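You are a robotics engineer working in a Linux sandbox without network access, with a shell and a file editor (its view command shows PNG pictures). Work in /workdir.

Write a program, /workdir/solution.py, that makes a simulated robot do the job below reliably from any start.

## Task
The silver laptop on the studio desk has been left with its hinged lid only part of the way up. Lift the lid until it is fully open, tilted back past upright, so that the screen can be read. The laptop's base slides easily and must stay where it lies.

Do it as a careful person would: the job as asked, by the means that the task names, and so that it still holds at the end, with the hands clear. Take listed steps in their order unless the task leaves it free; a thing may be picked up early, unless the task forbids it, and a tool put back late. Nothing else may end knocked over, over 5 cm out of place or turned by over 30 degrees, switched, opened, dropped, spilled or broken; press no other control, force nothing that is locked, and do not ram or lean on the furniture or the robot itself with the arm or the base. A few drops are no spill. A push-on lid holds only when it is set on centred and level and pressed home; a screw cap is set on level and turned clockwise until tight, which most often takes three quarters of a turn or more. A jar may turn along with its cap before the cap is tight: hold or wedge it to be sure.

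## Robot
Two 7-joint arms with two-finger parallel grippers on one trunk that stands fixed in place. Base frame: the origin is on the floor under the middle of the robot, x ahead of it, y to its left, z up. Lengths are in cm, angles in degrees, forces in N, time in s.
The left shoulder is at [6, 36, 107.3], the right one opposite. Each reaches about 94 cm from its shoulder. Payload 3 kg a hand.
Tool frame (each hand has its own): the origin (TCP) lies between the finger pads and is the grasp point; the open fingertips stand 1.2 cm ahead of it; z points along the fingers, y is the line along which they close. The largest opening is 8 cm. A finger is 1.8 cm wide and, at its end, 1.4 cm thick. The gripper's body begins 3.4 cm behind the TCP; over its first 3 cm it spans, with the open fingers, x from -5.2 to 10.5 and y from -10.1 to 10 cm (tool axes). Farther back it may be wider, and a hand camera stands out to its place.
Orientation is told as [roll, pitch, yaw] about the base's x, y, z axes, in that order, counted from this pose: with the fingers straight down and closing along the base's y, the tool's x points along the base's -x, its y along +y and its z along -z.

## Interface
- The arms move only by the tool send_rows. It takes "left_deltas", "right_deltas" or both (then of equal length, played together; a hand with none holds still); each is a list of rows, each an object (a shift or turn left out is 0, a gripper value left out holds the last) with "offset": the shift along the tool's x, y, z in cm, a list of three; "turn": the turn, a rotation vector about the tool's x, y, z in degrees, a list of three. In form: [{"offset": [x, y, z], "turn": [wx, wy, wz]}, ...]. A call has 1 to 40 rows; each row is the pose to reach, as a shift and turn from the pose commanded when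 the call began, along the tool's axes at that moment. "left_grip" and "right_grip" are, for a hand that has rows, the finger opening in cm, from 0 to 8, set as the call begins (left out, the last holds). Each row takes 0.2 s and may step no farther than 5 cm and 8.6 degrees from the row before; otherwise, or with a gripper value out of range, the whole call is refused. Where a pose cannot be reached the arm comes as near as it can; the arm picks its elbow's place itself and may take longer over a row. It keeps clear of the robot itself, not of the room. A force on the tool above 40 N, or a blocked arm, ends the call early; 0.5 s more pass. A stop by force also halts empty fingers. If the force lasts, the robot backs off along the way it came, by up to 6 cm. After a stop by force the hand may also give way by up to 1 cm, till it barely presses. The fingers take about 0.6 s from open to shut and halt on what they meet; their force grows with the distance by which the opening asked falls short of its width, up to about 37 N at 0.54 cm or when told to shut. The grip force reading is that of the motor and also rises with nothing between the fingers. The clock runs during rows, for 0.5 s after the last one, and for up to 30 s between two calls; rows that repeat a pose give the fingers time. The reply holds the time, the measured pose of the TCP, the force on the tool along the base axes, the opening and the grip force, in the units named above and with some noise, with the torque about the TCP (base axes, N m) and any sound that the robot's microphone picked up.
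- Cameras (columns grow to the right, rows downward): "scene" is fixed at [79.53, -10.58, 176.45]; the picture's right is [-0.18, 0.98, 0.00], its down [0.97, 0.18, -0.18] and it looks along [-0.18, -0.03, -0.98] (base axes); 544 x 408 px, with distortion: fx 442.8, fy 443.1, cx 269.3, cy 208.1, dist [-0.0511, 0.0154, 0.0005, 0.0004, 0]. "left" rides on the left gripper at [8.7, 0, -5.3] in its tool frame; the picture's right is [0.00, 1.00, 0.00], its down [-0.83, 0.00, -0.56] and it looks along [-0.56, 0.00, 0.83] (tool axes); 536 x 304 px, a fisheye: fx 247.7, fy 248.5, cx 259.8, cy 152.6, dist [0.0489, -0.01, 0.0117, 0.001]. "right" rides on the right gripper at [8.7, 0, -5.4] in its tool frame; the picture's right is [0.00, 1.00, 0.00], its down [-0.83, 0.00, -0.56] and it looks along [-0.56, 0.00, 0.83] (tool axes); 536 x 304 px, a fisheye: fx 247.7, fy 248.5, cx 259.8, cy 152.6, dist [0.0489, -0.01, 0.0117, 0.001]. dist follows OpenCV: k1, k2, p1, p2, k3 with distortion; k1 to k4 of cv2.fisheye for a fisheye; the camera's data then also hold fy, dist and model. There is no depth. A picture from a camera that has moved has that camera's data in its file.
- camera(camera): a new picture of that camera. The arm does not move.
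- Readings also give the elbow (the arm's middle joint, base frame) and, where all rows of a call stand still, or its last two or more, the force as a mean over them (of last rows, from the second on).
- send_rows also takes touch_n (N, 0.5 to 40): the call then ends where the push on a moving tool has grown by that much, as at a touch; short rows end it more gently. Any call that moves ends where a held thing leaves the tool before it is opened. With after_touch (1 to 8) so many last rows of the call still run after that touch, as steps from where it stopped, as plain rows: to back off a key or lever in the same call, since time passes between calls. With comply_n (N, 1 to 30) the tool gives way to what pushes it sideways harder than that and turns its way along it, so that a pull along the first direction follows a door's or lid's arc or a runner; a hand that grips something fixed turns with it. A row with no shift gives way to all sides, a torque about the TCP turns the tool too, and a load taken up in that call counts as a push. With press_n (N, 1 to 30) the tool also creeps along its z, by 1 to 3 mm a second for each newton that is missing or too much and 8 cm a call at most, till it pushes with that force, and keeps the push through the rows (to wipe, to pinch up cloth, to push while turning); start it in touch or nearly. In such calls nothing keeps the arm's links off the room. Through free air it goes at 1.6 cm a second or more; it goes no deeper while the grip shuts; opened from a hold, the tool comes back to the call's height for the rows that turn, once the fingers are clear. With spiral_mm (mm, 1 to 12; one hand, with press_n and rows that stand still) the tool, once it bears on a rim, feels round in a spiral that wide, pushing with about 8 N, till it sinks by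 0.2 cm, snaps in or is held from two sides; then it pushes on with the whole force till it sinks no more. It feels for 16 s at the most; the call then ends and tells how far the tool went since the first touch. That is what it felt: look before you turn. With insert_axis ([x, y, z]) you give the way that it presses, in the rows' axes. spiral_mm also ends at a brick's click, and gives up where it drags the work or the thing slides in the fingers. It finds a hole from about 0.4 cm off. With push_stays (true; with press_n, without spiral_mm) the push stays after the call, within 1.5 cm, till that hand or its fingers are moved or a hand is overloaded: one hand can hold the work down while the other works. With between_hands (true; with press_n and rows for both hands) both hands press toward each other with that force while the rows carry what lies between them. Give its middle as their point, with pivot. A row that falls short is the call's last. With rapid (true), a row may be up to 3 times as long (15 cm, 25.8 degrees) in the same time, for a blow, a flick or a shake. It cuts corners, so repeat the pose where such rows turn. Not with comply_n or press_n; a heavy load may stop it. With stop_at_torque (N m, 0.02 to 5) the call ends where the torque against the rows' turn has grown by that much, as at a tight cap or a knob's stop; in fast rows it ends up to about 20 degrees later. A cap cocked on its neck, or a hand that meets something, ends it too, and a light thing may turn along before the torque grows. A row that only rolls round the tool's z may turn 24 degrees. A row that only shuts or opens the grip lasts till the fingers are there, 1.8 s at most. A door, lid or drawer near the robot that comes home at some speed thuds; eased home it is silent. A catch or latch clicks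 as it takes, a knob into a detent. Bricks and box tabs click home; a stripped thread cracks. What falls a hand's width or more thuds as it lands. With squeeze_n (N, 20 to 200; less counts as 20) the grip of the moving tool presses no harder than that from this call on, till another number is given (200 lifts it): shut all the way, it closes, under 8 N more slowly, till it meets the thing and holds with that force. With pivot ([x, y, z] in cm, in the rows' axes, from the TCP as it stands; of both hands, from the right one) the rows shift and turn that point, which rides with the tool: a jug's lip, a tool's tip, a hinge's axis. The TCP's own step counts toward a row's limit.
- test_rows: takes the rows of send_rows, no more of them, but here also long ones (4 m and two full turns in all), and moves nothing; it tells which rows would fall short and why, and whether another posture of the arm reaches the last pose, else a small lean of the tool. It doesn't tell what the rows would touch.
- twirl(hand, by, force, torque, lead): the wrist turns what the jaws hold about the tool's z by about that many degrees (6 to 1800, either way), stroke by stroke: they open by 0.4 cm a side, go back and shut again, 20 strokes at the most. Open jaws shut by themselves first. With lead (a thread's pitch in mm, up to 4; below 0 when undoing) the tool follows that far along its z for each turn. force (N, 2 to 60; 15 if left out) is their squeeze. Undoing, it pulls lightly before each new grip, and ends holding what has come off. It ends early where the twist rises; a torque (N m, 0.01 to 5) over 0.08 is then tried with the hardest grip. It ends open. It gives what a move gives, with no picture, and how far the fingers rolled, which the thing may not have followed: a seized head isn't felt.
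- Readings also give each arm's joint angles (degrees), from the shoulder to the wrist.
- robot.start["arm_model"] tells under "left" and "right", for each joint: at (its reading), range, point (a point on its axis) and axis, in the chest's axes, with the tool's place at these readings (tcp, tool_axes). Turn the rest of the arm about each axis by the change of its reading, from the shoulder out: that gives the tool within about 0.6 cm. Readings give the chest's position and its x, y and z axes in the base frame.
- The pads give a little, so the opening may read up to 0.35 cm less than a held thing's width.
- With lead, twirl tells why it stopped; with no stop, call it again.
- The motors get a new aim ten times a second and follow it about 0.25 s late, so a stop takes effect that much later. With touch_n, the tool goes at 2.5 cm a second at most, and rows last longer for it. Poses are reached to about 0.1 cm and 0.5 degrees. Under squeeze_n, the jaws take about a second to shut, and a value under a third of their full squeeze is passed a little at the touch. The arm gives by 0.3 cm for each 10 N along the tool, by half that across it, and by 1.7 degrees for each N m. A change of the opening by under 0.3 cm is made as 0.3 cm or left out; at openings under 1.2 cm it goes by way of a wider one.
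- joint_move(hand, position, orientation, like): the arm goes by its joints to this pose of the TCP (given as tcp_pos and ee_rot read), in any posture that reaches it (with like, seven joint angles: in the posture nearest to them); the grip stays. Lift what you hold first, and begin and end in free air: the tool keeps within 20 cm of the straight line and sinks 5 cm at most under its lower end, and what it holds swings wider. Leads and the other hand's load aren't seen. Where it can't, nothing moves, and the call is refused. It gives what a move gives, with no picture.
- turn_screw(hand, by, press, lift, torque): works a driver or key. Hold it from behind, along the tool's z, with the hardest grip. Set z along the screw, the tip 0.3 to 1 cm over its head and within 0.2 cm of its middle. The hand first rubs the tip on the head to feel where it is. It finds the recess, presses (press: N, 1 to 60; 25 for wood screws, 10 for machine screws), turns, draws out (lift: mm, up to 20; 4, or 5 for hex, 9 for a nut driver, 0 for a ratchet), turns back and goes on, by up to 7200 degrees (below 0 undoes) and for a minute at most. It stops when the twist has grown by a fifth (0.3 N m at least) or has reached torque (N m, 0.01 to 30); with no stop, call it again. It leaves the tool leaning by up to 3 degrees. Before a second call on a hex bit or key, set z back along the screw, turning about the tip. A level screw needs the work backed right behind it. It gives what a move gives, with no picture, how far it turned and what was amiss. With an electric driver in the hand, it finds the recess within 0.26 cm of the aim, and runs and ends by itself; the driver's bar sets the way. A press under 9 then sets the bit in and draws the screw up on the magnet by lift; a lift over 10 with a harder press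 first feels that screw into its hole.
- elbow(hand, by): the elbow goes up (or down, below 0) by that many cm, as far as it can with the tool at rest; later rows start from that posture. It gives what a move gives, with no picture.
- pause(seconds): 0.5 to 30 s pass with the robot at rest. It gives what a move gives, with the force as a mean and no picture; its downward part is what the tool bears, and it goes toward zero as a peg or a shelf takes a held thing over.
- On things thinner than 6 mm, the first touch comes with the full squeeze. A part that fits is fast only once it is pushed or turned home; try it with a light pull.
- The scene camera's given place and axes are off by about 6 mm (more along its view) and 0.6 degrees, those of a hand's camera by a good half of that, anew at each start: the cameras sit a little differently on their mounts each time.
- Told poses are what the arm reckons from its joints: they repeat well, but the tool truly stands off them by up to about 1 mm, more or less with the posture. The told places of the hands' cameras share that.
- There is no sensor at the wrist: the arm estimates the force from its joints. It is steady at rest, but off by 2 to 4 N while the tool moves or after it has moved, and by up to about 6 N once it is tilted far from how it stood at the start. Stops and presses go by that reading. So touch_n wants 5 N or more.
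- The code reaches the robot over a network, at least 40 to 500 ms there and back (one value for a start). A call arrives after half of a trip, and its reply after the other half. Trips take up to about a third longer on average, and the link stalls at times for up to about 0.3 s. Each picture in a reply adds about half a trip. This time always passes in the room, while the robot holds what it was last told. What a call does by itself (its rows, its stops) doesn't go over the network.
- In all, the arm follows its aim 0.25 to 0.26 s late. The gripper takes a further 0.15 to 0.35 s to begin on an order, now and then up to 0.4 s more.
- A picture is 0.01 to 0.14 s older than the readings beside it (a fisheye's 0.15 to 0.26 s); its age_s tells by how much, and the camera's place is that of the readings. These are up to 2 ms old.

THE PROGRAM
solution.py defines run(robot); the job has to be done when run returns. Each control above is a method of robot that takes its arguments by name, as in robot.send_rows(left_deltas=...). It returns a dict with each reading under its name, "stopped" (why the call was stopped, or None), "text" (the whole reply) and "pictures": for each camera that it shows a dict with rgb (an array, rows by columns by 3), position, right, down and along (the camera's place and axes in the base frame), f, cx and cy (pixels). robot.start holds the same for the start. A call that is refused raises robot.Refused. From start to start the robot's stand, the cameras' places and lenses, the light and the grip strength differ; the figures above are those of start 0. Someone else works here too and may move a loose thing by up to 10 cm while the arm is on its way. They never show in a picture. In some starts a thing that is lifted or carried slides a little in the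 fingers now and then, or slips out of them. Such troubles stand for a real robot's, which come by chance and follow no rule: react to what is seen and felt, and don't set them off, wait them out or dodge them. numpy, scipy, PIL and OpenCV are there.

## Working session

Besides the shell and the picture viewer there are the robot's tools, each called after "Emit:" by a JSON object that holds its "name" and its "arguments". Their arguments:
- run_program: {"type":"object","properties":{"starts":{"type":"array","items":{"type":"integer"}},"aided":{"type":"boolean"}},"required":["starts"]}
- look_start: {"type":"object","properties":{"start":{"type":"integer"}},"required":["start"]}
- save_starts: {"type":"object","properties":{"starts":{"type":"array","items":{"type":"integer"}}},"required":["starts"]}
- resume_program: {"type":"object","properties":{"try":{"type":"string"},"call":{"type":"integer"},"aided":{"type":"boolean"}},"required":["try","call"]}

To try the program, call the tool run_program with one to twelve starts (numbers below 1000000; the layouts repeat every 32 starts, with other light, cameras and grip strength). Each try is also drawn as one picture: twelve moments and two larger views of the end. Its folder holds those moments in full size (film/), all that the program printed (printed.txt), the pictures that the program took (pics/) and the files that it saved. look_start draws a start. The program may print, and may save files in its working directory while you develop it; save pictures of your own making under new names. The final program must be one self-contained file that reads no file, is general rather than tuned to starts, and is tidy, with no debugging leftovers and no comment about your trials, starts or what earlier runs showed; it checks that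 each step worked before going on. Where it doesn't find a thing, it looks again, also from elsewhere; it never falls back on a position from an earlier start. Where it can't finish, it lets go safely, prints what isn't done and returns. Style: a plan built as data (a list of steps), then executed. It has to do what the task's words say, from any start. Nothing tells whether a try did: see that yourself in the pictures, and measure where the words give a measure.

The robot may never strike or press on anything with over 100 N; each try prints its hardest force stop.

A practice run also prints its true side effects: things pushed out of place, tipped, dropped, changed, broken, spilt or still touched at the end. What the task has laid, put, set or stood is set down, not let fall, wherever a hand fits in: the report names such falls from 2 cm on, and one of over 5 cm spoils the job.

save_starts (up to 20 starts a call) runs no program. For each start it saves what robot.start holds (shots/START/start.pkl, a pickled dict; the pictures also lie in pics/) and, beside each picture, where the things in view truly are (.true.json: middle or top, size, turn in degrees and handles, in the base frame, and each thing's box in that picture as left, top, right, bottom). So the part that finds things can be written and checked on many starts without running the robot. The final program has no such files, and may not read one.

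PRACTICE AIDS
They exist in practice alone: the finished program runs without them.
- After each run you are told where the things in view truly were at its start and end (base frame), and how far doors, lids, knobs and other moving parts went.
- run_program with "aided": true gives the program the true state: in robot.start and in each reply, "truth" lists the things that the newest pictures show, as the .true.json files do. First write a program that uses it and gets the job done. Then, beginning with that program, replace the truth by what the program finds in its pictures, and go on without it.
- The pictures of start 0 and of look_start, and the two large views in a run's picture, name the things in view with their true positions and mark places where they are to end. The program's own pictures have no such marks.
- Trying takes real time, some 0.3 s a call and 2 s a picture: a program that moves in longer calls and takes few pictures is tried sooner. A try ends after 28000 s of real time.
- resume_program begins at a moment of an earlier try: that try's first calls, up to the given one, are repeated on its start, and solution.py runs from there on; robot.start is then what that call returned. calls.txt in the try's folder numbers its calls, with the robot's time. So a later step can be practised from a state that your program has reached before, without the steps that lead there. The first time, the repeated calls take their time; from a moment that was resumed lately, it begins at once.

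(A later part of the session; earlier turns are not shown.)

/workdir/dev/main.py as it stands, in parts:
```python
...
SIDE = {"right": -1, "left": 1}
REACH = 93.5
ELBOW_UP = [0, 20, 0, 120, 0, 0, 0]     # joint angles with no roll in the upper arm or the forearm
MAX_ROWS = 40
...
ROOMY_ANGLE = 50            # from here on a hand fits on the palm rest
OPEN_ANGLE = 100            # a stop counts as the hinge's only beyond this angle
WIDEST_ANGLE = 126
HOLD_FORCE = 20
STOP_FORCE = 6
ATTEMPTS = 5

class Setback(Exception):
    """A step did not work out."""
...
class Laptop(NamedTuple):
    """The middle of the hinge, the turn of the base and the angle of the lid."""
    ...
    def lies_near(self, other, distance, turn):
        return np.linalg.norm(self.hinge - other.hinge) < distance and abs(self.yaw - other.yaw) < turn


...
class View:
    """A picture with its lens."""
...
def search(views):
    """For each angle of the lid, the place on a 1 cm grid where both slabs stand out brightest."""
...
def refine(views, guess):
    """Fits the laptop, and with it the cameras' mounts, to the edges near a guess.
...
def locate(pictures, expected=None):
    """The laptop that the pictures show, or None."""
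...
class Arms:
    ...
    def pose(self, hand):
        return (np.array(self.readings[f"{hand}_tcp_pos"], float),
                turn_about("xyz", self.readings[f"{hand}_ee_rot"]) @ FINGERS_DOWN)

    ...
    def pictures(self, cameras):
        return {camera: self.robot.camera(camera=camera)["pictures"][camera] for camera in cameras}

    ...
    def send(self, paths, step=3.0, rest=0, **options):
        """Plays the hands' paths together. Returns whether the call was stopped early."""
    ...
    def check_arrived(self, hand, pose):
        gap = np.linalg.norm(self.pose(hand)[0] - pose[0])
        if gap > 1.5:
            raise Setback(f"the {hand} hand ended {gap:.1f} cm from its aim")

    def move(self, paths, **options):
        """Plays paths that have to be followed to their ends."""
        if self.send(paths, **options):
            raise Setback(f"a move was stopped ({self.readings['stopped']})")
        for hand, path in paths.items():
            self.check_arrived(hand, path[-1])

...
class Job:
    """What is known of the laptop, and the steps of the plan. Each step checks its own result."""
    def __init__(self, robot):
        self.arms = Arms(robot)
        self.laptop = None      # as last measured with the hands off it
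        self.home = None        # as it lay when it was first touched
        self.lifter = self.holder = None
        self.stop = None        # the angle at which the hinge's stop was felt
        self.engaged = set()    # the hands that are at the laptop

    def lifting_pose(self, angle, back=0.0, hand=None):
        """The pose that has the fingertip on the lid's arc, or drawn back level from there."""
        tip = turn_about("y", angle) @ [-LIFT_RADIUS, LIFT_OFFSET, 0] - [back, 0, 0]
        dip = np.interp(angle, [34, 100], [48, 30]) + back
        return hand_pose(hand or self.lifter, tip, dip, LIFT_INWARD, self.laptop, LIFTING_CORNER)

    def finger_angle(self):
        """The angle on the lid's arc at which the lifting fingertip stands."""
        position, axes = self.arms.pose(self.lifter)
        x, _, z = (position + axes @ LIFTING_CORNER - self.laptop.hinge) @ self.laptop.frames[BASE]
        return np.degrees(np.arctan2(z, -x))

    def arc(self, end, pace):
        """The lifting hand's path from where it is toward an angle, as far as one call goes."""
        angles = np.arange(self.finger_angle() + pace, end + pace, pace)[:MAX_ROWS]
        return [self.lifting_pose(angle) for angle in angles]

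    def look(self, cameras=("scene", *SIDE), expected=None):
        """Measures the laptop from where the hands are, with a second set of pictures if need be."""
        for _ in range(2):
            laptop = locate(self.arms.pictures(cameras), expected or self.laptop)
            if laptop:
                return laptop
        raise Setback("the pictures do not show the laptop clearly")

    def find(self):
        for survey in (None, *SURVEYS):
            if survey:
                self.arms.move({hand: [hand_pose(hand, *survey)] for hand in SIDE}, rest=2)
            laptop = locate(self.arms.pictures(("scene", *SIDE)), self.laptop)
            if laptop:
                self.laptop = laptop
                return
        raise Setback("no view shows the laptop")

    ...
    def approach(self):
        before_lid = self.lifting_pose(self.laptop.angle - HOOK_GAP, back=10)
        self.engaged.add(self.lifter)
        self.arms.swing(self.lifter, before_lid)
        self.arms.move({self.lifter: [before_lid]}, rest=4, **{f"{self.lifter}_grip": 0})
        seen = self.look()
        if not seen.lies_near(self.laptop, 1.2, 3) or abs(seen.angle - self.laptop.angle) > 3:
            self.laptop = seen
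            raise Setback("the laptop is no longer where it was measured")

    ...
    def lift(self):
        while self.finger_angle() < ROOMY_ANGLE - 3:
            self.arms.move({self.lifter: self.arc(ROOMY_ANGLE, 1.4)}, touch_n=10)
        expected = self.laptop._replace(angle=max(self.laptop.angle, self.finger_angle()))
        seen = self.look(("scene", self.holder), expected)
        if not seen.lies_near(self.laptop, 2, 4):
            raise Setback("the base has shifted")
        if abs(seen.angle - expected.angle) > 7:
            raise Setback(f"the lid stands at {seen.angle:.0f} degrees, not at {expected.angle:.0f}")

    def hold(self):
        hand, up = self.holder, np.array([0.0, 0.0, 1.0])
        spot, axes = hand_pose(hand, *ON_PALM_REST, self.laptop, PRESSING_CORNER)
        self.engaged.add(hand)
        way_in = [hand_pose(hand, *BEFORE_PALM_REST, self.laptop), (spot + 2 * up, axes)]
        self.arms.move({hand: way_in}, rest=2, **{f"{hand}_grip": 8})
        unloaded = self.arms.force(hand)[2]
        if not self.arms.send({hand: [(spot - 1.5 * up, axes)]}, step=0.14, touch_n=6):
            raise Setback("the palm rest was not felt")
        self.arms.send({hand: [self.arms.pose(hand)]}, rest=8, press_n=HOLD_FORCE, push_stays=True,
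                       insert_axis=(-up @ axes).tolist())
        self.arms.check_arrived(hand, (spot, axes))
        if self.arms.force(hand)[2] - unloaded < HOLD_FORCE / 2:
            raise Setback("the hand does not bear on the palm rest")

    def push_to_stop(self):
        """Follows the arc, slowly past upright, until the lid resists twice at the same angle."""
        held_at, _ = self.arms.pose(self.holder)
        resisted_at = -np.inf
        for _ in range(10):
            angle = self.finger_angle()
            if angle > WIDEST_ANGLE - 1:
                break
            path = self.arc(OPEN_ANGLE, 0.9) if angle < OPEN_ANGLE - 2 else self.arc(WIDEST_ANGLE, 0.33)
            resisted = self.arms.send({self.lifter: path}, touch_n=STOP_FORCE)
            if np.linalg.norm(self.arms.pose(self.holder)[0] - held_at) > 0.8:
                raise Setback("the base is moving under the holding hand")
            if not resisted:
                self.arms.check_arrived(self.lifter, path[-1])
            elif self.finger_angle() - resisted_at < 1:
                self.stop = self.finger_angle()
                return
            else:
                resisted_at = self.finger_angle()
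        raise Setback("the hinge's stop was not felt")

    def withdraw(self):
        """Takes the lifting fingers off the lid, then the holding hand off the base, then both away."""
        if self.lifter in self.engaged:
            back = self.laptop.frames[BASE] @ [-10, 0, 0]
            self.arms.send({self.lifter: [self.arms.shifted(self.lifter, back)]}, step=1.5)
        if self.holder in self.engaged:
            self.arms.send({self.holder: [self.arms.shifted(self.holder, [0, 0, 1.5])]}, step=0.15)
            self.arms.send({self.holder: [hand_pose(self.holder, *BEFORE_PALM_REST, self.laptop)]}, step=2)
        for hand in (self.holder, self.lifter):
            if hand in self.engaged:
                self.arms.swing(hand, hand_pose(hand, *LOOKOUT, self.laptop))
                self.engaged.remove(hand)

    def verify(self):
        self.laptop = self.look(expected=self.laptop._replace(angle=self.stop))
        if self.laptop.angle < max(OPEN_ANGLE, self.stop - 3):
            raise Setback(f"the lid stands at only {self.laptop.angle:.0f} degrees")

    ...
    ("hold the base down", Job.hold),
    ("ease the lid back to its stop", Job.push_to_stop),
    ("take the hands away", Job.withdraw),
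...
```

```bash
cd /workdir; cut -c1-200 runs/014_start4/trace.txt
```

```text
  fit ['scene', 'right', 'left'] 16 first 0.00 best 0.97 [87.47, 3.07, 77.69, 0.35, 33.82]
    6.4 r 9 [58.67, -19.1, 111.72] F [-0.7, -0.5, -1.2] q [14, -11, 3, 132, 4, 36, -8]  34.0 [87.7, 2.9, 77.5]  
    6.4 l 9 [58.29, 24.91, 111.68] F [-0.1, -0.2, 1.4] q [10, -14, 1, 135, 7, 37, -15]  34.0 [87.7, 2.9, 77.5]  
  fit ['scene', 'right', 'left'] 1 first 0.96 best 0.96 [87.31, 2.97, 77.56, 0.28, 33.86]
    9.1 l J [58.57, 15.28, 86.91] F [-0.4, -0.2, 0.1] q [21, 21, 4, 142, 16, -15, -12]  34.0 [87.7, 2.9, 77.5] [77.2, 3.0, 76.6] -90.0
   10.7 l 5 [58.52, 15.29, 86.93] F [-0.1, -0.7, 0.2] q [22, 21, 4, 142, 16, -15, -12]  34.0 [87.7, 2.9, 77.5] [77.2, 3.0, 76.6] -90.0
  fit ['scene', 'right', 'left'] 1 first 0.93 best 0.93 [87.4, 3.1, 77.64, 0.22, 34.15]
   16.0 l 20 [68.46, 15.45, 86.62] F [-0.7, -0.1, 0.2] q [10, 34, 10, 126, 7, -22, -11]  34.0 [87.7, 2.9, 77.5] [77.2, 3.0, 76.6] -90.0
   20.0 l 17 [73.52, 15.37, 92.73] F [-2.0, 0.6, -2.4] q [9, 32, 10, 119, 6, -17, -11]  51.3 [87.8, 2.9, 77.5] [77.3, 3.0, 76.6] -91.0
  fit ['scene', 'right'] 1 first 0.85 best 0.85 [87.45, 3.03, 77.4, -0.16, 51.39]
   24.1 r 15 [69.22, -4.97, 80.53] F [-1.4, 0.5, -1.3] q [25, 43, 0, 104, -19, 15, 32]  51.3 [87.8, 2.9, 77.5] [77.3, 3.0, 76.6] -91.0
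   28.4 r 25 [69.42, -4.99, 78.61] F [-0.8, -1.6, -0.1] q [26, 46, -1, 102, -19, 14, 33] stopped in row 18  51.3 [87.7, 2.9, 77.4] [77.2, 3.0, 76.5] -91.0
   30.8 r 9 [69.43, -4.96, 78.56] F [-7.8, -5.9, 19.9] q [26, 46, -1, 102, -19, 14, 34]  51.3 [87.7, 2.9, 77.4] [77.2, 3.0, 76.5] -91.0
   39.4 l 40 [88.67, 15.4, 96.83] F [-5.2, -2.7, 2.3] q [3, 52, 15, 83, -1, -13, -13]  98.3 [87.7, 2.9, 77.4] [77.2, 3.1, 76.5] -91.0
   41.0 l 5 [90.64, 15.54, 96.29] F [-4.9, -3.2, 1.9] q [3, 56, 15, 76, -1, -11, -14]  104.2 [87.7, 2.9, 77.4] [77.2, 3.1, 76.5] -91.0
   42.8 l 6 [90.89, 15.66, 96.13] F [-4.1, 0.6, 1.6] q [2, 57, 17, 76, -2, -11, -14]  105.1 [87.7, 2.9, 77.4] [77.2, 3.1, 76.5] -91.0
     a 104.9 real 105.0 [-4.33, 0.42, 1.67] holder [69.47, -4.92, 78.55] [-6.8, -3.2, 19.3] [0.02, 1.0, 0.0]
   44.6 l 6 [91.01, 15.41, 96.12] F [-2.4, -0.2, -0.9] q [2, 58, 17, 75, -2, -10, -14]  105.6 [87.7, 2.9, 77.4] [77.2, 3.1, 76.5] -91.0
     a 105.6 real 105.4 [-2.4, 0.32, -0.68] holder [69.47, -4.91, 78.55] [-7.0, -3.5, 19.7] [0.02, 1.0, 0.0]
   46.6 l 7 [91.4, 15.42, 96.12] F [-3.6, -1.0, -0.6] q [4, 58, 15, 73, -1, -9, -13]  106.5 [87.7, 2.9, 77.4] [77.2, 3.1, 76.5] -91.0
     a 106.3 real 106.5 [-3.79, -0.94, -0.71] holder [69.47, -4.91, 78.55] [-6.9, -3.5, 19.8] [0.02, 1.0, 0.0]
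   48.4 l 6 [91.57, 15.56, 96.09] F [-3.3, -0.4, 1.8] q [3, 59, 16, 73, -2, -10, -14]  107.0 [87.7, 2.9, 77.4] [77.2, 3.1, 76.5] -91.0
     a 107.0 real 107.0 [-2.7, -1.44, 1.04] holder [69.47, -4.91, 78.55] [-6.8, -3.2, 19.4] [0.02, 1.0, 0.0]
   50.2 l 6 [91.76, 15.56, 95.97] F [-2.7, 1.5, 3.1] q [3, 59, 16, 72, -2, -9, -14]  107.6 [87.7, 2.9, 77.4] [77.2, 3.1, 76.5] -91.0
     a 107.7 real 107.6 [-2.8, 1.11, 3.24] holder [69.47, -4.9, 78.55] [-6.6, -3.1, 19.2] [0.02, 1.0, 0.0]
   52.0 l 6 [91.97, 15.51, 95.78] F [-4.4, 0.5, 1.1] q [3, 60, 16, 71, -2, -8, -14]  108.4 [87.7, 2.9, 77.4] [77.2, 3.1, 76.5] -91.0
     a 108.4 real 108.4 [-4.34, 0.68, 1.57] holder [69.47, -4.9, 78.55] [-6.8, -3.2, 19.7] [0.02, 1.0, 0.0]
   54.6 l 6 [92.35, 15.44, 95.8] F [-3.1, 0.3, 3.3] q [4, 60, 15, 69, -2, -8, -14]  109.4 [87.7, 2.9, 77.4] [77.2, 3.1, 76.5] -91.0
     a 109.1 real 109.4 [-2.95, 0.82, 1.46] holder [69.47, -4.9, 78.55] [-6.7, -2.9, 19.5] [0.02, 1.0, 0.0]
   56.2 l 5 [92.47, 15.52, 95.64] F [-2.8, -1.5, 2.4] q [3, 61, 16, 69, -2, -7, -14]  109.9 [87.7, 2.9, 77.4] [77.2, 3.1, 76.5] -91.0
     a 109.8 real 109.9 [-2.88, -1.66, 2.77] holder [69.46, -4.89, 78.55] [-6.8, -2.9, 19.4] [0.02, 1.0, 0.0]
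   58.0 l 6 [92.59, 15.53, 95.58] F [-6.6, -1.2, 1.7] q [3, 62, 16, 68, -2, -8, -14]  110.0 [87.7, 2.9, 77.4] [77.2, 3.1, 76.5] -91.0
     a 110.5 real 110.3 [-6.68, -1.13, 1.71] holder [69.46, -4.89, 78.55] [-6.5, -2.8, 19.1] [0.02, 1.0, 0.0]
   60.0 l 7 [92.88, 15.44, 95.62] F [-6.3, -1.0, 2.9] q [4, 62, 16, 67, -2, -7, -14]  110.0 [87.8, 2.8, 77.4] [77.3, 3.2, 76.5] -92.0
     a 111.2 real 111.1 [-6.42, -1.02, 2.85] holder [69.49, -4.74, 78.56] [-7.8, 0.3, 19.7] [0.03, 1.0, 0.0]
   61.8 l 6 [93.09, 15.42, 95.56] F [-8.2, -2.3, 4.5] q [3, 63, 16, 66, -2, -7, -14]  110.0 [87.9, 2.8, 77.4] [77.4, 3.2, 76.5] -92.0
     a 111.9 real 111.7 [-8.28, -2.27, 4.56] holder [69.52, -4.68, 78.57] [-6.3, 1.7, 19.3] [0.04, 1.0, 0.0]
   63.8 l 7 [93.25, 15.41, 95.52] F [-10.9, -3.0, 5.8] q [4, 63, 15, 65, -2, -6, -14]  110.0 [87.9, 2.8, 77.4] [77.4, 3.2, 76.5] -92.0
     a 112.6 real 112.2 [-10.88, -3.05, 5.76] holder [69.53, -4.65, 78.6] [-5.3, 2.2, 19.0] [0.04, 1.0, 0.0]
   66.0 l 8 [93.53, 15.49, 95.39] F [-13.3, -3.8, 6.6] q [4, 64, 16, 64, -2, -6, -14]  110.0 [88.1, 2.8, 77.4] [77.6, 3.3, 76.5] -93.0
     a 113.3 real 113.1 [-13.19, -4.0, 6.78] holder [69.53, -4.52, 78.6] [-2.5, 4.9, 19.4] [0.05, 1.0, 0.0]
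   68.0 l 7 [93.81, 15.7, 95.16] F [-12.1, -3.1, 8.1] q [3, 65, 17, 62, -3, -5, -15]  110.0 [88.2, 2.8, 77.4] [77.8, 3.4, 76.5] -94.0
     a 114.0 real 114.1 [-12.32, -3.1, 8.07] holder [69.52, -4.48, 78.57] [-3.9, 5.1, 19.9] [0.06, 1.0, 0.0]
   70.0 l 7 [84.18, 15.72, 94.93] F [-2.5, -0.2, 1.1] q [1, 48, 17, 96, -1, -21, -13]  110.0 [88.2, 2.8, 77.4] [77.8, 3.4, 76.5] -94.0
   72.8 r 11 [69.43, -4.97, 78.63] F [-1.1, -0.1, -0.8] q [26, 46, -1, 102, -19, 14, 33]  110.0 [88.2, 2.7, 77.3] [77.7, 3.4, 76.5] -94.0
   74.8 r 6 [62.31, -8.21, 87.65] F [-1.4, 0.1, -1.2] q [26, 24, -1, 123, -20, 14, 34]  110.0 [88.2, 2.7, 77.3] [77.7, 3.4, 76.5] -94.0
   76.6 r J [58.38, -19.17, 111.6] F [-0.4, -0.1, 0.0] q [22, -12, -4, 133, 2, 36, -6]  110.0 [88.2, 2.7, 77.3] [77.7, 3.4, 76.5] -94.0
   80.0 l J [58.26, 24.83, 111.58] F [-0.7, -0.4, -0.7] q [22, -15, -11, 135, 2, 36, -12]  110.0 [88.2, 2.7, 77.3]  
  fit ['scene', 'right', 'left'] 1 first 1.00 best 1.00 [87.86, 2.72, 77.46, -3.47, 110.04]
```

```bash
cd /workdir; python3 - <<'EOF'
s=open('dev/main.py').read()
def rep(a,b):
    global s
    assert s.count(a)==1,(s.count(a),a)
    s=s.replace(a,b)
rep('''STOP_FORCE = 6
''','''LIGHT_PUSH, FIRM_PUSH = 6, 10  # the hinge's own friction may feel like the first, never like the second
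''')
a=s.index('    def arc(self, end, pace):'); b=s.index('    def look(self')
s=s[:a]+'''    def push(self, end, pace, force):
        """Follows the arc toward an angle, as far as one call goes. Returns whether the lid resisted."""
        angles = np.arange(self.finger_angle() + pace, end + pace, pace)[:MAX_ROWS]
        path = [self.lifting_pose(angle) for angle in angles]
        resisted = self.arms.send({self.lifter: path}, touch_n=force)
        if not resisted:
            self.arms.check_arrived(self.lifter, path[-1])
        return resisted

    def carry(self, end):
        """Takes the lid to about an angle. It goes on after a jolt, but not against a block."""
        while (angle := self.finger_angle()) < end - 3:
            self.push(end, 1.2, FIRM_PUSH)
            if self.finger_angle() < angle + 1:
                raise Setback(f"the lid does not give at {angle:.0f} degrees")

    def check_held(self):
        if np.linalg.norm(self.arms.pose(self.holder)[0] - self.held_at) > 0.8:
            raise Setback("the base is moving under the holding hand")

'''+s[b:]
rep('''        self.stop = None        # the angle''','''        self.held_at = None     # where the holding hand bears on the base
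        self.stop = None        # the angle''')
rep('''locate(self.arms.pictures(("scene", *SIDE)), self.laptop)''','''locate(self.arms.pictures(CAMERAS))''')
rep('''cameras=("scene", *SIDE)''','''cameras=CAMERAS''')
rep('''REACH = 93.5
''','''CAMERAS = ("scene", *SIDE)
REACH = 93.5
''')
rep('''        if not seen.lies_near(self.laptop, 1.2, 3) or abs(seen.angle - self.laptop.angle) > 3:
            self.laptop = seen
''','''        if not seen.lies_near(self.laptop, 0.9, 2) or abs(seen.angle - self.laptop.angle) > 3:
''')
rep('''        while self.finger_angle() < ROOMY_ANGLE - 3:
            self.arms.move({self.lifter: self.arc(ROOMY_ANGLE, 1.4)}, touch_n=10)
''','''        self.carry(ROOMY_ANGLE)
''')
rep('''seen.lies_near(self.laptop, 2, 4)''','''seen.lies_near(self.laptop, 1.5, 4)''')
rep('''            raise Setback("the hand does not bear on the palm rest")
''','''            raise Setback("the hand does not bear on the palm rest")
        self.held_at, _ = self.arms.pose(hand)
''')
a=s.index('    def push_to_stop(self):'); b=s.index('    def withdraw(self):')
s=s[:a]+'''    def tilt_back(self):
        self.carry(OPEN_ANGLE)
        self.check_held()

    def push_to_stop(self):
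        """Goes on slowly until the lid resists a light push and then a short, firm one as well."""
        for _ in range(8):
            if self.finger_angle() > WIDEST_ANGLE - 1:
                break
            at_stop = (self.push(WIDEST_ANGLE, 0.33, LIGHT_PUSH)
                       and self.push(self.finger_angle() + 2, 0.2, FIRM_PUSH))
            self.check_held()
            if at_stop:
                self.stop = self.finger_angle()
                return
        raise Setback("the hinge's stop was not felt")

'''+s[b:]
rep('''self.stop - 3)''','''self.stop - 5)''')
rep('''    ("ease the lid back to its stop"''','''    ("tilt the lid back past upright", Job.tilt_back),
    ("ease the lid on to its stop"''')
open('dev/main.py','w').write(s)
EOF
cat dev/main.py dev/hook.py > solution.py; python3 -c "import solution"
cat > dev/tv4.py <<'EOF'
import sys,pickle,time; sys.path.insert(0,'dev')
from main import *
for f in sys.argv[1:]:
    for p,e,r in pickle.load(open(f,'rb')):
        if r is None: print('none'); continue
        views=[View(c,q) for c,q in p.items()]; t=time.time()
        fits=sorted([refine(views,g) for g in search(views)],reverse=True); R=Laptop(*r)
        ok=[a for a,l in fits if l.lies_near(R,1.5,3) and abs(l.angle-R.angle)<4]
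        bad=[(round(a,2),np.round(l,0).tolist()) for a,l in fits if not(l.lies_near(R,1.5,3) and abs(l.angle-R.angle)<4)]
        print(f[5:18],len(p),'ang %.0f'%R.angle,'right',len(ok),np.round(ok[:1],2),'wrong',bad[:1],'%.1fs'%(time.time()-t),flush=True)
EOF
OMP_NUM_THREADS=1 python3 dev/tv4.py runs/013_start0/looks.pkl runs/014_start4/looks.pkl runs/013_start1/looks.pkl
```

```text
013_start0/lo 3 ang 34 right 7 [0.98] wrong [(np.float64(0.68), [83.0, -2.0, 77.0, -0.0, 43.0])] 3.8s
013_start0/lo 3 ang 34 right 4 [0.95] wrong [(np.float64(0.69), [83.0, -2.0, 77.0, -0.0, 13.0])] 3.8s
013_start0/lo 3 ang 34 right 4 [0.98] wrong [(np.float64(0.71), [83.0, -2.0, 77.0, -0.0, 43.0])] 3.8s
013_start0/lo 2 ang 51 right 4 [0.85] wrong [(np.float64(0.45), [82.0, -2.0, 78.0, -0.0, 36.0])] 2.4s
013_start0/lo 3 ang 110 right 7 [1.] wrong [(np.float64(0.56), [82.0, -2.0, 77.0, -1.0, 30.0])] 3.8s
014_start4/lo 3 ang 34 right 5 [0.97] wrong [(np.float64(0.47), [87.0, 3.0, 78.0, 0.0, 69.0])] 3.8s
014_start4/lo 3 ang 34 right 5 [0.96] wrong [(np.float64(0.31), [87.0, 3.0, 78.0, 0.0, 87.0])] 3.8s
014_start4/lo 3 ang 34 right 3 [0.94] wrong [(np.float64(0.68), [87.0, 3.0, 78.0, 0.0, 43.0])] 4.0s
014_start4/lo 2 ang 51 right 2 [0.85] wrong [(np.float64(0.71), [90.0, 5.0, 72.0, 0.0, 13.0])] 2.4s
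014_start4/lo 3 ang 110 right 7 [1.] wrong [(np.float64(0.65), [88.0, 3.0, 77.0, -3.0, 27.0])] 3.8s
013_start1/lo 3 ang 34 right 4 [0.96] wrong [(np.float64(0.6), [88.0, 3.0, 77.0, -0.0, 41.0])] 3.8s
013_start1/lo 3 ang 34 right 4 [0.94] wrong [(np.float64(0.59), [88.0, 3.0, 77.0, -0.0, 42.0])] 3.9s
013_start1/lo 3 ang 34 right 4 [0.98] wrong [(np.float64(0.39), [88.0, 3.0, 77.0, -0.0, 68.0])] 3.8s
013_start1/lo 2 ang 52 right 3 [0.87] wrong [(np.float64(0.5), [88.0, 3.0, 77.0, -0.0, 43.0])] 2.4s
013_start1/lo 3 ang 55 right 2 [0.92] wrong [(np.float64(0.52), [88.0, 3.0, 77.0, -1.0, 37.0])] 3.9s
013_start1/lo 3 ang 55 right 3 [0.92] wrong [(np.float64(0.5), [88.0, 3.0, 77.0, -1.0, 37.0])] 3.8s
013_start1/lo 3 ang 55 right 3 [0.92] wrong [(np.float64(0.5), [88.0, 3.0, 77.0, -1.0, 35.0])] 3.9s
013_start1/lo 3 ang 55 right 3 [0.94] wrong [(np.float64(0.59), [88.0, 3.0, 77.0, -1.0, 16.0])] 3.9s
013_start1/lo 2 ang 55 right 3 [0.86] wrong [(np.float64(0.54), [88.0, 3.0, 77.0, -1.0, 35.0])] 2.3s
013_start1/lo 3 ang 56 right 3 [0.92] wrong [(np.float64(0.52), [88.0, 3.0, 77.0, -1.0, 36.0])] 3.8s
013_start1/lo 3 ang 56 right 2 [0.92] wrong [(np.float64(0.53), [89.0, 3.0, 71.0, -1.0, 13.0])] 3.9s
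013_start1/lo 3 ang 56 right 2 [0.92] wrong [(np.float64(0.53), [88.0, 3.0, 77.0, -1.0, 40.0])] 4.0s
013_start1/lo 3 ang 56 right 4 [0.95] wrong [(np.float64(0.58), [88.0, 3.0, 77.0, -1.0, 22.0])] 4.0s
013_start1/lo 2 ang 56 right 3 [0.86] wrong [(np.float64(0.56), [92.0, 1.0, 69.0, -1.0, 18.0])] 2.6s
013_start1/lo 3 ang 58 right 3 [0.92] wrong [(np.float64(0.53), [90.0, 5.0, 69.0, -1.0, 17.0])] 4.1s
013_start1/lo 3 ang 58 right 3 [0.91] wrong [(np.float64(0.56), [89.0, 3.0, 71.0, -1.0, 13.0])] 3.9s
013_start1/lo 3 ang 58 right 3 [0.92] wrong [(np.float64(0.51), [88.0, 3.0, 77.0, -1.0, 37.0])] 4.0s
013_start1/lo 3 ang 58 right 4 [0.95] wrong [(np.float64(0.57), [88.0, 3.0, 77.0, -1.0, 16.0])] 4.0s
013_start1/lo 2 ang 58 right 4 [0.86] wrong [(np.float64(0.55), [88.0, 3.0, 77.0, -1.0, 38.0])] 2.5s
013_start1/lo 3 ang 110 right 8 [1.] wrong [(np.float64(0.54), [88.0, 3.0, 77.0, -1.0, 29.0])] 4.0s
```

Emit:
{"name": "run_program", "arguments": {"starts": [1,6,7,8], "aided": true}}

```text
start 1: the program ran to its end; ended at 60 s after 30 calls; force stops 0; side effects: none; picture: runs/015_start1/film.png
truly, at the start (base frame, cm): laptop lid middle [78.9, 3.0, 83.3], turned to 34.0 degrees (shut 0.0, open 110.0)
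truly, at the end (base frame, cm): laptop lid middle [91.1, 2.8, 87.2], turned to 110.0 degrees (shut 0.0, open 110.0); computer mouse middle [80.5, 35.5, 77.3], turned -125.0 degrees; laptop middle [77.0, 3.0, 76.5], turned -91.0 degrees
truly, parts that move: laptop lid turns from 0 (shut) to 110 (open) degrees: 34 at the start, 34 to 110 on the way, 110 at the end; equaliser air knob turns from 0 (shut) to 270 (open) degrees: 135 at the start, 135 to 135 on the way, 135 at the end; equaliser bite knob turns from 0 (shut) to 270 (open) degrees: 135 at the start, 135 to 135 on the way, 135 at the end; equaliser body knob turns from 0 (shut) to 270 (open) degrees: 135 at the start, 135 to 135 on the way, 135 at the end; equaliser bass knob turns from 0 (shut) to 270 (open) degrees: 135 at the start, 135 to 135 on the way, 135 at the end; compressor makeup knob turns from 0 (shut) to 270 (open) degrees: 0 at the start, 0 to 0 on the way, 0 at the end; compressor attack dial turns from 0 (shut) to 180 (open) degrees: 0 at the start, 0 to 0 on the way, 0 at the end; compressor ratio dial turns from 0 (shut) to 180 (open) degrees: 0 at the start, 0 to 0 on the way, 0 at the end
The lid is open to its stop, at 110 degrees.
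The base stayed in place (measured shift 0.2 cm, turn 1.1 degrees).

start 6: the program ran to its end; ended at 61 s after 30 calls; force stops 0; side effects: none; picture: runs/015_start6/film.png
truly, at the start (base frame, cm): laptop lid middle [73.9, -2.0, 83.3], turned to 34.0 degrees (shut 0.0, open 110.0)
truly, at the end (base frame, cm): laptop lid middle [86.1, -2.2, 87.2], turned to 110.0 degrees (shut 0.0, open 110.0); computer mouse middle [75.5, 30.5, 77.3], turned -125.0 degrees; laptop middle [72.0, -2.0, 76.5], turned -91.0 degrees
truly, parts that move: laptop lid turns from 0 (shut) to 110 (open) degrees: 34 at the start, 34 to 110 on the way, 110 at the end; equaliser air knob turns from 0 (shut) to 270 (open) degrees: 135 at the start, 135 to 135 on the way, 135 at the end; equaliser bite knob turns from 0 (shut) to 270 (open) degrees: 135 at the start, 135 to 135 on the way, 135 at the end; equaliser body knob turns from 0 (shut) to 270 (open) degrees: 135 at the start, 135 to 135 on the way, 135 at the end; equaliser bass knob turns from 0 (shut) to 270 (open) degrees: 135 at the start, 135 to 135 on the way, 135 at the end; compressor makeup knob turns from 0 (shut) to 270 (open) degrees: 0 at the start, 0 to 0 on the way, 0 at the end; compressor attack dial turns from 0 (shut) to 180 (open) degrees: 0 at the start, 0 to 0 on the way, 0 at the end; compressor ratio dial turns from 0 (shut) to 180 (open) degrees: 0 at the start, 0 to 0 on the way, 0 at the end
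The lid is open to its stop, at 109 degrees.
The base stayed in place (measured shift 0.2 cm, turn 1.0 degrees).

start 7: the program ran to its end; ended at 58 s after 30 calls; force stops 0; side effects: none; picture: runs/015_start7/film.png
truly, at the start (base frame, cm): laptop lid middle [78.9, 3.0, 83.3], turned to 34.0 degrees (shut 0.0, open 110.0); computer mouse middle [80.5, 35.5, 77.3], turned -125.0 degrees
truly, at the end (base frame, cm): laptop lid middle [91.1, 2.7, 87.2], turned to 110.0 degrees (shut 0.0, open 110.0); computer mouse middle [80.5, 35.5, 77.3], turned -125.0 degrees; laptop middle [77.0, 3.0, 76.5], turned -91.0 degrees
truly, parts that move: laptop lid turns from 0 (shut) to 110 (open) degrees: 34 at the start, 34 to 110 on the way, 110 at the end; equaliser air knob turns from 0 (shut) to 270 (open) degrees: 135 at the start, 135 to 135 on the way, 135 at the end; equaliser bite knob turns from 0 (shut) to 270 (open) degrees: 135 at the start, 135 to 135 on the way, 135 at the end; equaliser body knob turns from 0 (shut) to 270 (open) degrees: 135 at the start, 135 to 135 on the way, 135 at the end; equaliser bass knob turns from 0 (shut) to 270 (open) degrees: 135 at the start, 135 to 135 on the way, 135 at the end; compressor makeup knob turns from 0 (shut) to 270 (open) degrees: 0 at the start, 0 to 0 on the way, 0 at the end; compressor attack dial turns from 0 (shut) to 180 (open) degrees: 0 at the start, 0 to 0 on the way, 0 at the end; compressor ratio dial turns from 0 (shut) to 180 (open) degrees: 0 at the start, 0 to 0 on the way, 0 at the end
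The lid is open to its stop, at 110 degrees.
The base stayed in place (measured shift 0.3 cm, turn 1.0 degrees).

start 8: the program ran to its end; ended at 60 s after 30 calls; force stops 0; side effects: none; picture: runs/015_start8/film.png
truly, at the start (base frame, cm): laptop lid middle [78.9, -2.0, 83.3], turned to 34.0 degrees (shut 0.0, open 110.0)
truly, at the end (base frame, cm): laptop lid middle [91.1, -2.2, 87.2], turned to 110.0 degrees (shut 0.0, open 110.0); computer mouse middle [80.5, 30.5, 77.3], turned -125.0 degrees; laptop middle [77.0, -2.0, 76.5], turned -91.0 degrees
truly, parts that move: laptop lid turns from 0 (shut) to 110 (open) degrees: 34 at the start, 34 to 110 on the way, 110 at the end; equaliser air knob turns from 0 (shut) to 270 (open) degrees: 135 at the start, 135 to 135 on the way, 135 at the end; equaliser bite knob turns from 0 (shut) to 270 (open) degrees: 135 at the start, 135 to 135 on the way, 135 at the end; equaliser body knob turns from 0 (shut) to 270 (open) degrees: 135 at the start, 135 to 135 on the way, 135 at the end; equaliser bass knob turns from 0 (shut) to 270 (open) degrees: 135 at the start, 135 to 135 on the way, 135 at the end; compressor makeup knob turns from 0 (shut) to 270 (open) degrees: 0 at the start, 0 to 0 on the way, 0 at the end; compressor attack dial turns from 0 (shut) to 180 (open) degrees: 0 at the start, 0 to 0 on the way, 0 at the end; compressor ratio dial turns from 0 (shut) to 180 (open) degrees: 0 at the start, 0 to 0 on the way, 0 at the end
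The lid is open to its stop, at 110 degrees.
The base stayed in place (measured shift 0.3 cm, turn 1.0 degrees).
```

```bash
cd /workdir; cut -c1-170 runs/015_start1/trace.txt; grep -h -e fit -e stopped runs/015_start[678]/trace.txt | cut -c1-150; cat dev/tv3.py
```

```text
  fit ['scene', 'right', 'left'] 16 first 0.00 best 0.96 [87.81, 3.22, 77.03, -0.29, 33.92]
    6.7 r 9 [58.66, -18.65, 111.04] F [0.2, -2.2, 0.4] q [11, -11, 7, 132, 4, 35, -7]  34.0 [87.7, 2.9, 77.5] [77.2, 3.0, 76.6] -90.0
    6.7 l 9 [58.95, 25.43, 111.02] F [-1.5, -0.5, -0.1] q [9, -13, 2, 135, 8, 36, -17]  34.0 [87.7, 2.9, 77.5] [77.2, 3.0, 76.6] -90.0
  fit ['scene', 'right', 'left'] 1 first 0.94 best 0.94 [88.0, 3.02, 77.02, -0.29, 33.94]
    9.2 r J [59.23, -9.28, 86.38] F [0.9, 0.3, 0.5] q [37, 25, -4, 134, 28, -12, -15]  34.0 [87.7, 2.9, 77.5] [77.2, 3.0, 76.6] -90.0
   10.8 r 5 [59.24, -9.3, 86.37] F [2.1, 0.9, 0.7] q [38, 25, -5, 134, 28, -12, -15]  34.0 [87.7, 2.9, 77.5] [77.2, 3.0, 76.6] -90.0
  fit ['scene', 'right', 'left'] 1 first 0.98 best 0.98 [88.16, 2.95, 77.11, -0.27, 33.87]
   16.0 r 20 [69.11, -9.45, 86.18] F [1.9, -1.2, 0.7] q [22, 37, 4, 120, 19, -19, -14]  34.0 [87.7, 2.9, 77.5] [77.2, 3.0, 76.6] -90.0
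   20.6 r 20 [74.23, -9.38, 92.3] F [-1.7, 0.3, -4.2] q [22, 35, 3, 112, 18, -15, -15]  52.1 [87.7, 3.0, 77.5] [77.2, 3.0, 76.6] -90.0
  fit ['scene', 'left'] 1 first 0.86 best 0.86 [88.39, 2.83, 77.11, -0.48, 52.02]
   24.6 l 15 [70.14, 11.03, 80.02] F [-1.5, 0.2, -0.4] q [21, 42, -1, 108, -15, 12, 24]  52.2 [87.7, 3.0, 77.5] [77.2, 3.0, 76.6] -90.0
   28.2 l 25 [70.13, 10.98, 78.47] F [-0.6, 0.8, 0.1] q [21, 44, -1, 107, -15, 10, 24] stopped in row 15  52.2 [87.7, 3.0, 77.5] [77.2, 3.0, 76.6] -90.0
   30.6 l 9 [70.14, 10.95, 78.46] F [-9.0, 5.4, 20.9] q [22, 44, -2, 107, -15, 10, 24]  52.2 [87.7, 2.9, 77.5] [77.2, 3.0, 76.6] -90.0
   39.2 r 40 [89.41, -9.42, 96.17] F [-3.5, 1.0, -0.8] q [14, 56, 7, 74, 11, -10, -16]  101.6 [87.7, 2.9, 77.5] [77.2, 3.0, 76.6] -90.0
   45.4 r 40 [92.19, -9.48, 95.58] F [-3.3, 0.5, -1.2] q [15, 64, 6, 62, 10, -6, -16] stopped in row 28  110.0 [87.7, 2.9, 77.5] [77.2, 3.0, 76.6] -90.0
   47.9 r 10 [92.26, -9.52, 95.56] F [-3.4, 1.2, 0.0] q [14, 64, 7, 62, 10, -5, -16] stopped in row 9 ( 110.0 [87.7, 2.9, 77.5] [77.2, 3.0, 76.6] -90.0
   50.7 r 7 [82.46, -9.45, 95.38] F [0.3, 0.5, -0.8] q [13, 46, 10, 96, 10, -22, -16]  110.0 [87.7, 2.9, 77.5] [77.2, 3.0, 76.6] -90.0
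   53.5 l 11 [70.09, 10.95, 78.8] F [-1.1, 0.9, -1.4] q [22, 43, -2, 107, -15, 10, 24]  110.0 [87.5, 2.9, 77.3] [77.0, 3.0, 76.5] -91.0
   55.3 l 6 [63.08, 14.21, 86.99] F [-0.9, -0.7, -1.8] q [22, 23, -2, 128, -15, 10, 24]  110.0 [87.5, 2.9, 77.3] [77.0, 3.0, 76.5] -91.0
   57.1 l J [59.08, 25.18, 111.01] F [-1.8, -0.5, -1.2] q [22, -13, -10, 134, 4, 36, -14]  110.0 [87.5, 2.9, 77.3] [77.0, 3.0, 76.5] -91.0
   59.5 r J [58.89, -18.82, 110.97] F [1.3, 0.6, -1.1] q [22, -10, -4, 132, 1, 35, -4]  110.0 [87.5, 2.9, 77.3] [77.0, 3.0, 76.5] -91.0
  fit ['scene', 'right', 'left'] 1 first 1.00 best 1.00 [87.82, 2.87, 76.89, -1.35, 109.79]
  fit ['scene', 'right', 'left'] 16 first 0.98 best 0.98 [82.75, -2.23, 76.95, -0.26, 33.66]
  fit ['scene', 'right', 'left'] 1 first 0.95 best 0.95 [83.16, -2.27, 76.98, -0.33, 33.82]
  fit ['scene', 'right', 'left'] 1 first 0.99 best 0.99 [83.31, -2.27, 77.13, -0.35, 33.68]
  fit ['scene', 'left'] 1 first 0.92 best 0.92 [83.06, -2.4, 77.15, -0.76, 51.93]
   28.8 l 26 [65.39, 5.65, 78.53] F [-2.0, -0.3, 0.9] q [23, 41, 2, 110, -33, 10, 45] stopped in row 15  52.4 [82.7, -2.0, 77.5] [72.2, -2.0, 76.6] -9
   45.8 r 40 [87.22, -14.84, 95.52] F [-4.6, -0.3, 1.2] q [4, 52, 14, 87, 1, -17, -14] stopped in row 27  110.0 [82.7, -2.1, 77.4] [72.2, -2.0, 76.6] 
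   48.4 r 10 [87.3, -14.81, 95.53] F [-6.7, 1.1, 1.1] q [4, 52, 15, 87, 1, -17, -14] stopped in row 10  110.0 [82.7, -2.1, 77.5] [72.2, -2.0, 76.6] -9
  fit ['scene', 'right', 'left'] 1 first 1.00 best 1.00 [83.04, -2.42, 76.71, -1.32, 109.44]
  fit ['scene', 'right', 'left'] 16 first 0.98 best 0.98 [87.73, 3.09, 77.06, -0.02, 33.98]
  fit ['scene', 'right', 'left'] 1 first 0.95 best 0.95 [87.68, 3.07, 76.96, -0.06, 34.09]
  fit ['scene', 'right', 'left'] 1 first 0.99 best 0.99 [87.86, 2.95, 77.25, 0.02, 33.73]
  fit ['scene', 'left'] 1 first 0.88 best 0.88 [87.61, 2.84, 76.77, -0.31, 51.21]
   27.0 l 25 [69.73, 11.02, 78.48] F [0.6, -4.5, -1.6] q [22, 43, -1, 108, -15, 10, 25] stopped in row 14  51.5 [87.7, 2.9, 77.5] [77.2, 3.0, 76.6] -9
   44.5 r 40 [92.11, -9.37, 95.4] F [-5.1, 3.6, 4.5] q [15, 64, 6, 62, 10, -6, -16] stopped in row 30  110.0 [87.7, 2.9, 77.5] [77.2, 3.0, 76.6] -90.0
   46.8 r 10 [92.21, -9.36, 95.42] F [-6.7, 3.0, 4.4] q [15, 64, 6, 62, 10, -5, -16] stopped in row 9 ( 110.0 [87.7, 2.9, 77.5] [77.2, 3.0, 76.6] -90.
  fit ['scene', 'right', 'left'] 1 first 1.00 best 1.00 [87.43, 2.84, 76.78, -1.02, 109.58]
  fit ['scene', 'right', 'left'] 16 first 1.00 best 1.00 [87.55, -2.31, 77.03, -0.1, 34.02]
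  fit ['scene', 'right', 'left'] 1 first 0.96 best 0.96 [87.91, -2.0, 76.96, -0.1, 34.15]
  fit ['scene', 'right', 'left'] 1 first 0.98 best 0.98 [88.02, -2.07, 77.15, -0.08, 33.84]
  fit ['scene', 'left'] 1 first 0.90 best 0.90 [87.39, -2.28, 77.43, -0.34, 52.07]
   28.9 l 26 [70.0, 5.87, 78.59] F [2.1, -2.4, 2.3] q [26, 46, -2, 102, -16, 13, 30] stopped in row 14  52.4 [87.7, -2.1, 77.5] [77.2, -2.0, 76.6] -90
   46.3 r 40 [92.17, -14.53, 95.51] F [-4.3, -0.8, -0.6] q [5, 61, 15, 69, 2, -8, -17] stopped in row 29  110.0 [87.7, -2.1, 77.5] [77.2, -2.0, 76.6] 
   48.7 r 10 [92.29, -14.52, 95.5] F [-8.7, -2.0, 1.5] q [5, 61, 15, 68, 2, -8, -16] stopped in row 9 ( 110.0 [87.7, -2.1, 77.5] [77.2, -2.0, 76.6] -9
  fit ['scene', 'right', 'left'] 1 first 0.98 best 0.98 [87.72, -2.19, 76.86, -1.1, 109.74]
import sys,pickle,json,time; sys.path.insert(0,'dev')
from main import *
import main
np.set_printoptions(precision=2,suppress=True,linewidth=200)
E=[]
for i in range(32):
    d=pickle.load(open(f'shots/{i}/start.pkl','rb')); l=json.load(open(f'shots/{i}/pics/000_scene.true.json'))['things'][0]
    tr=np.array([l['pivot'][0],l['centre'][1],l['pivot'][2],0,l['now']])
    V=[View(c,p) for c,p in d['pictures'].items()]
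    t=time.time(); F=[refine(V,g) for g in search(V)]; b=max(F); E.append(np.array(b[1])-tr)
    wrong=[f[0] for f in F if np.abs(np.array(f[1])-tr).max()>3]
    print(i,E[-1],round(b[0],2),'right',len(F)-len(wrong),'best wrong',round(max(wrong),2),round(time.time()-t,1))
print(np.mean(E,0),np.std(E,0),np.abs(E).max(0))
```

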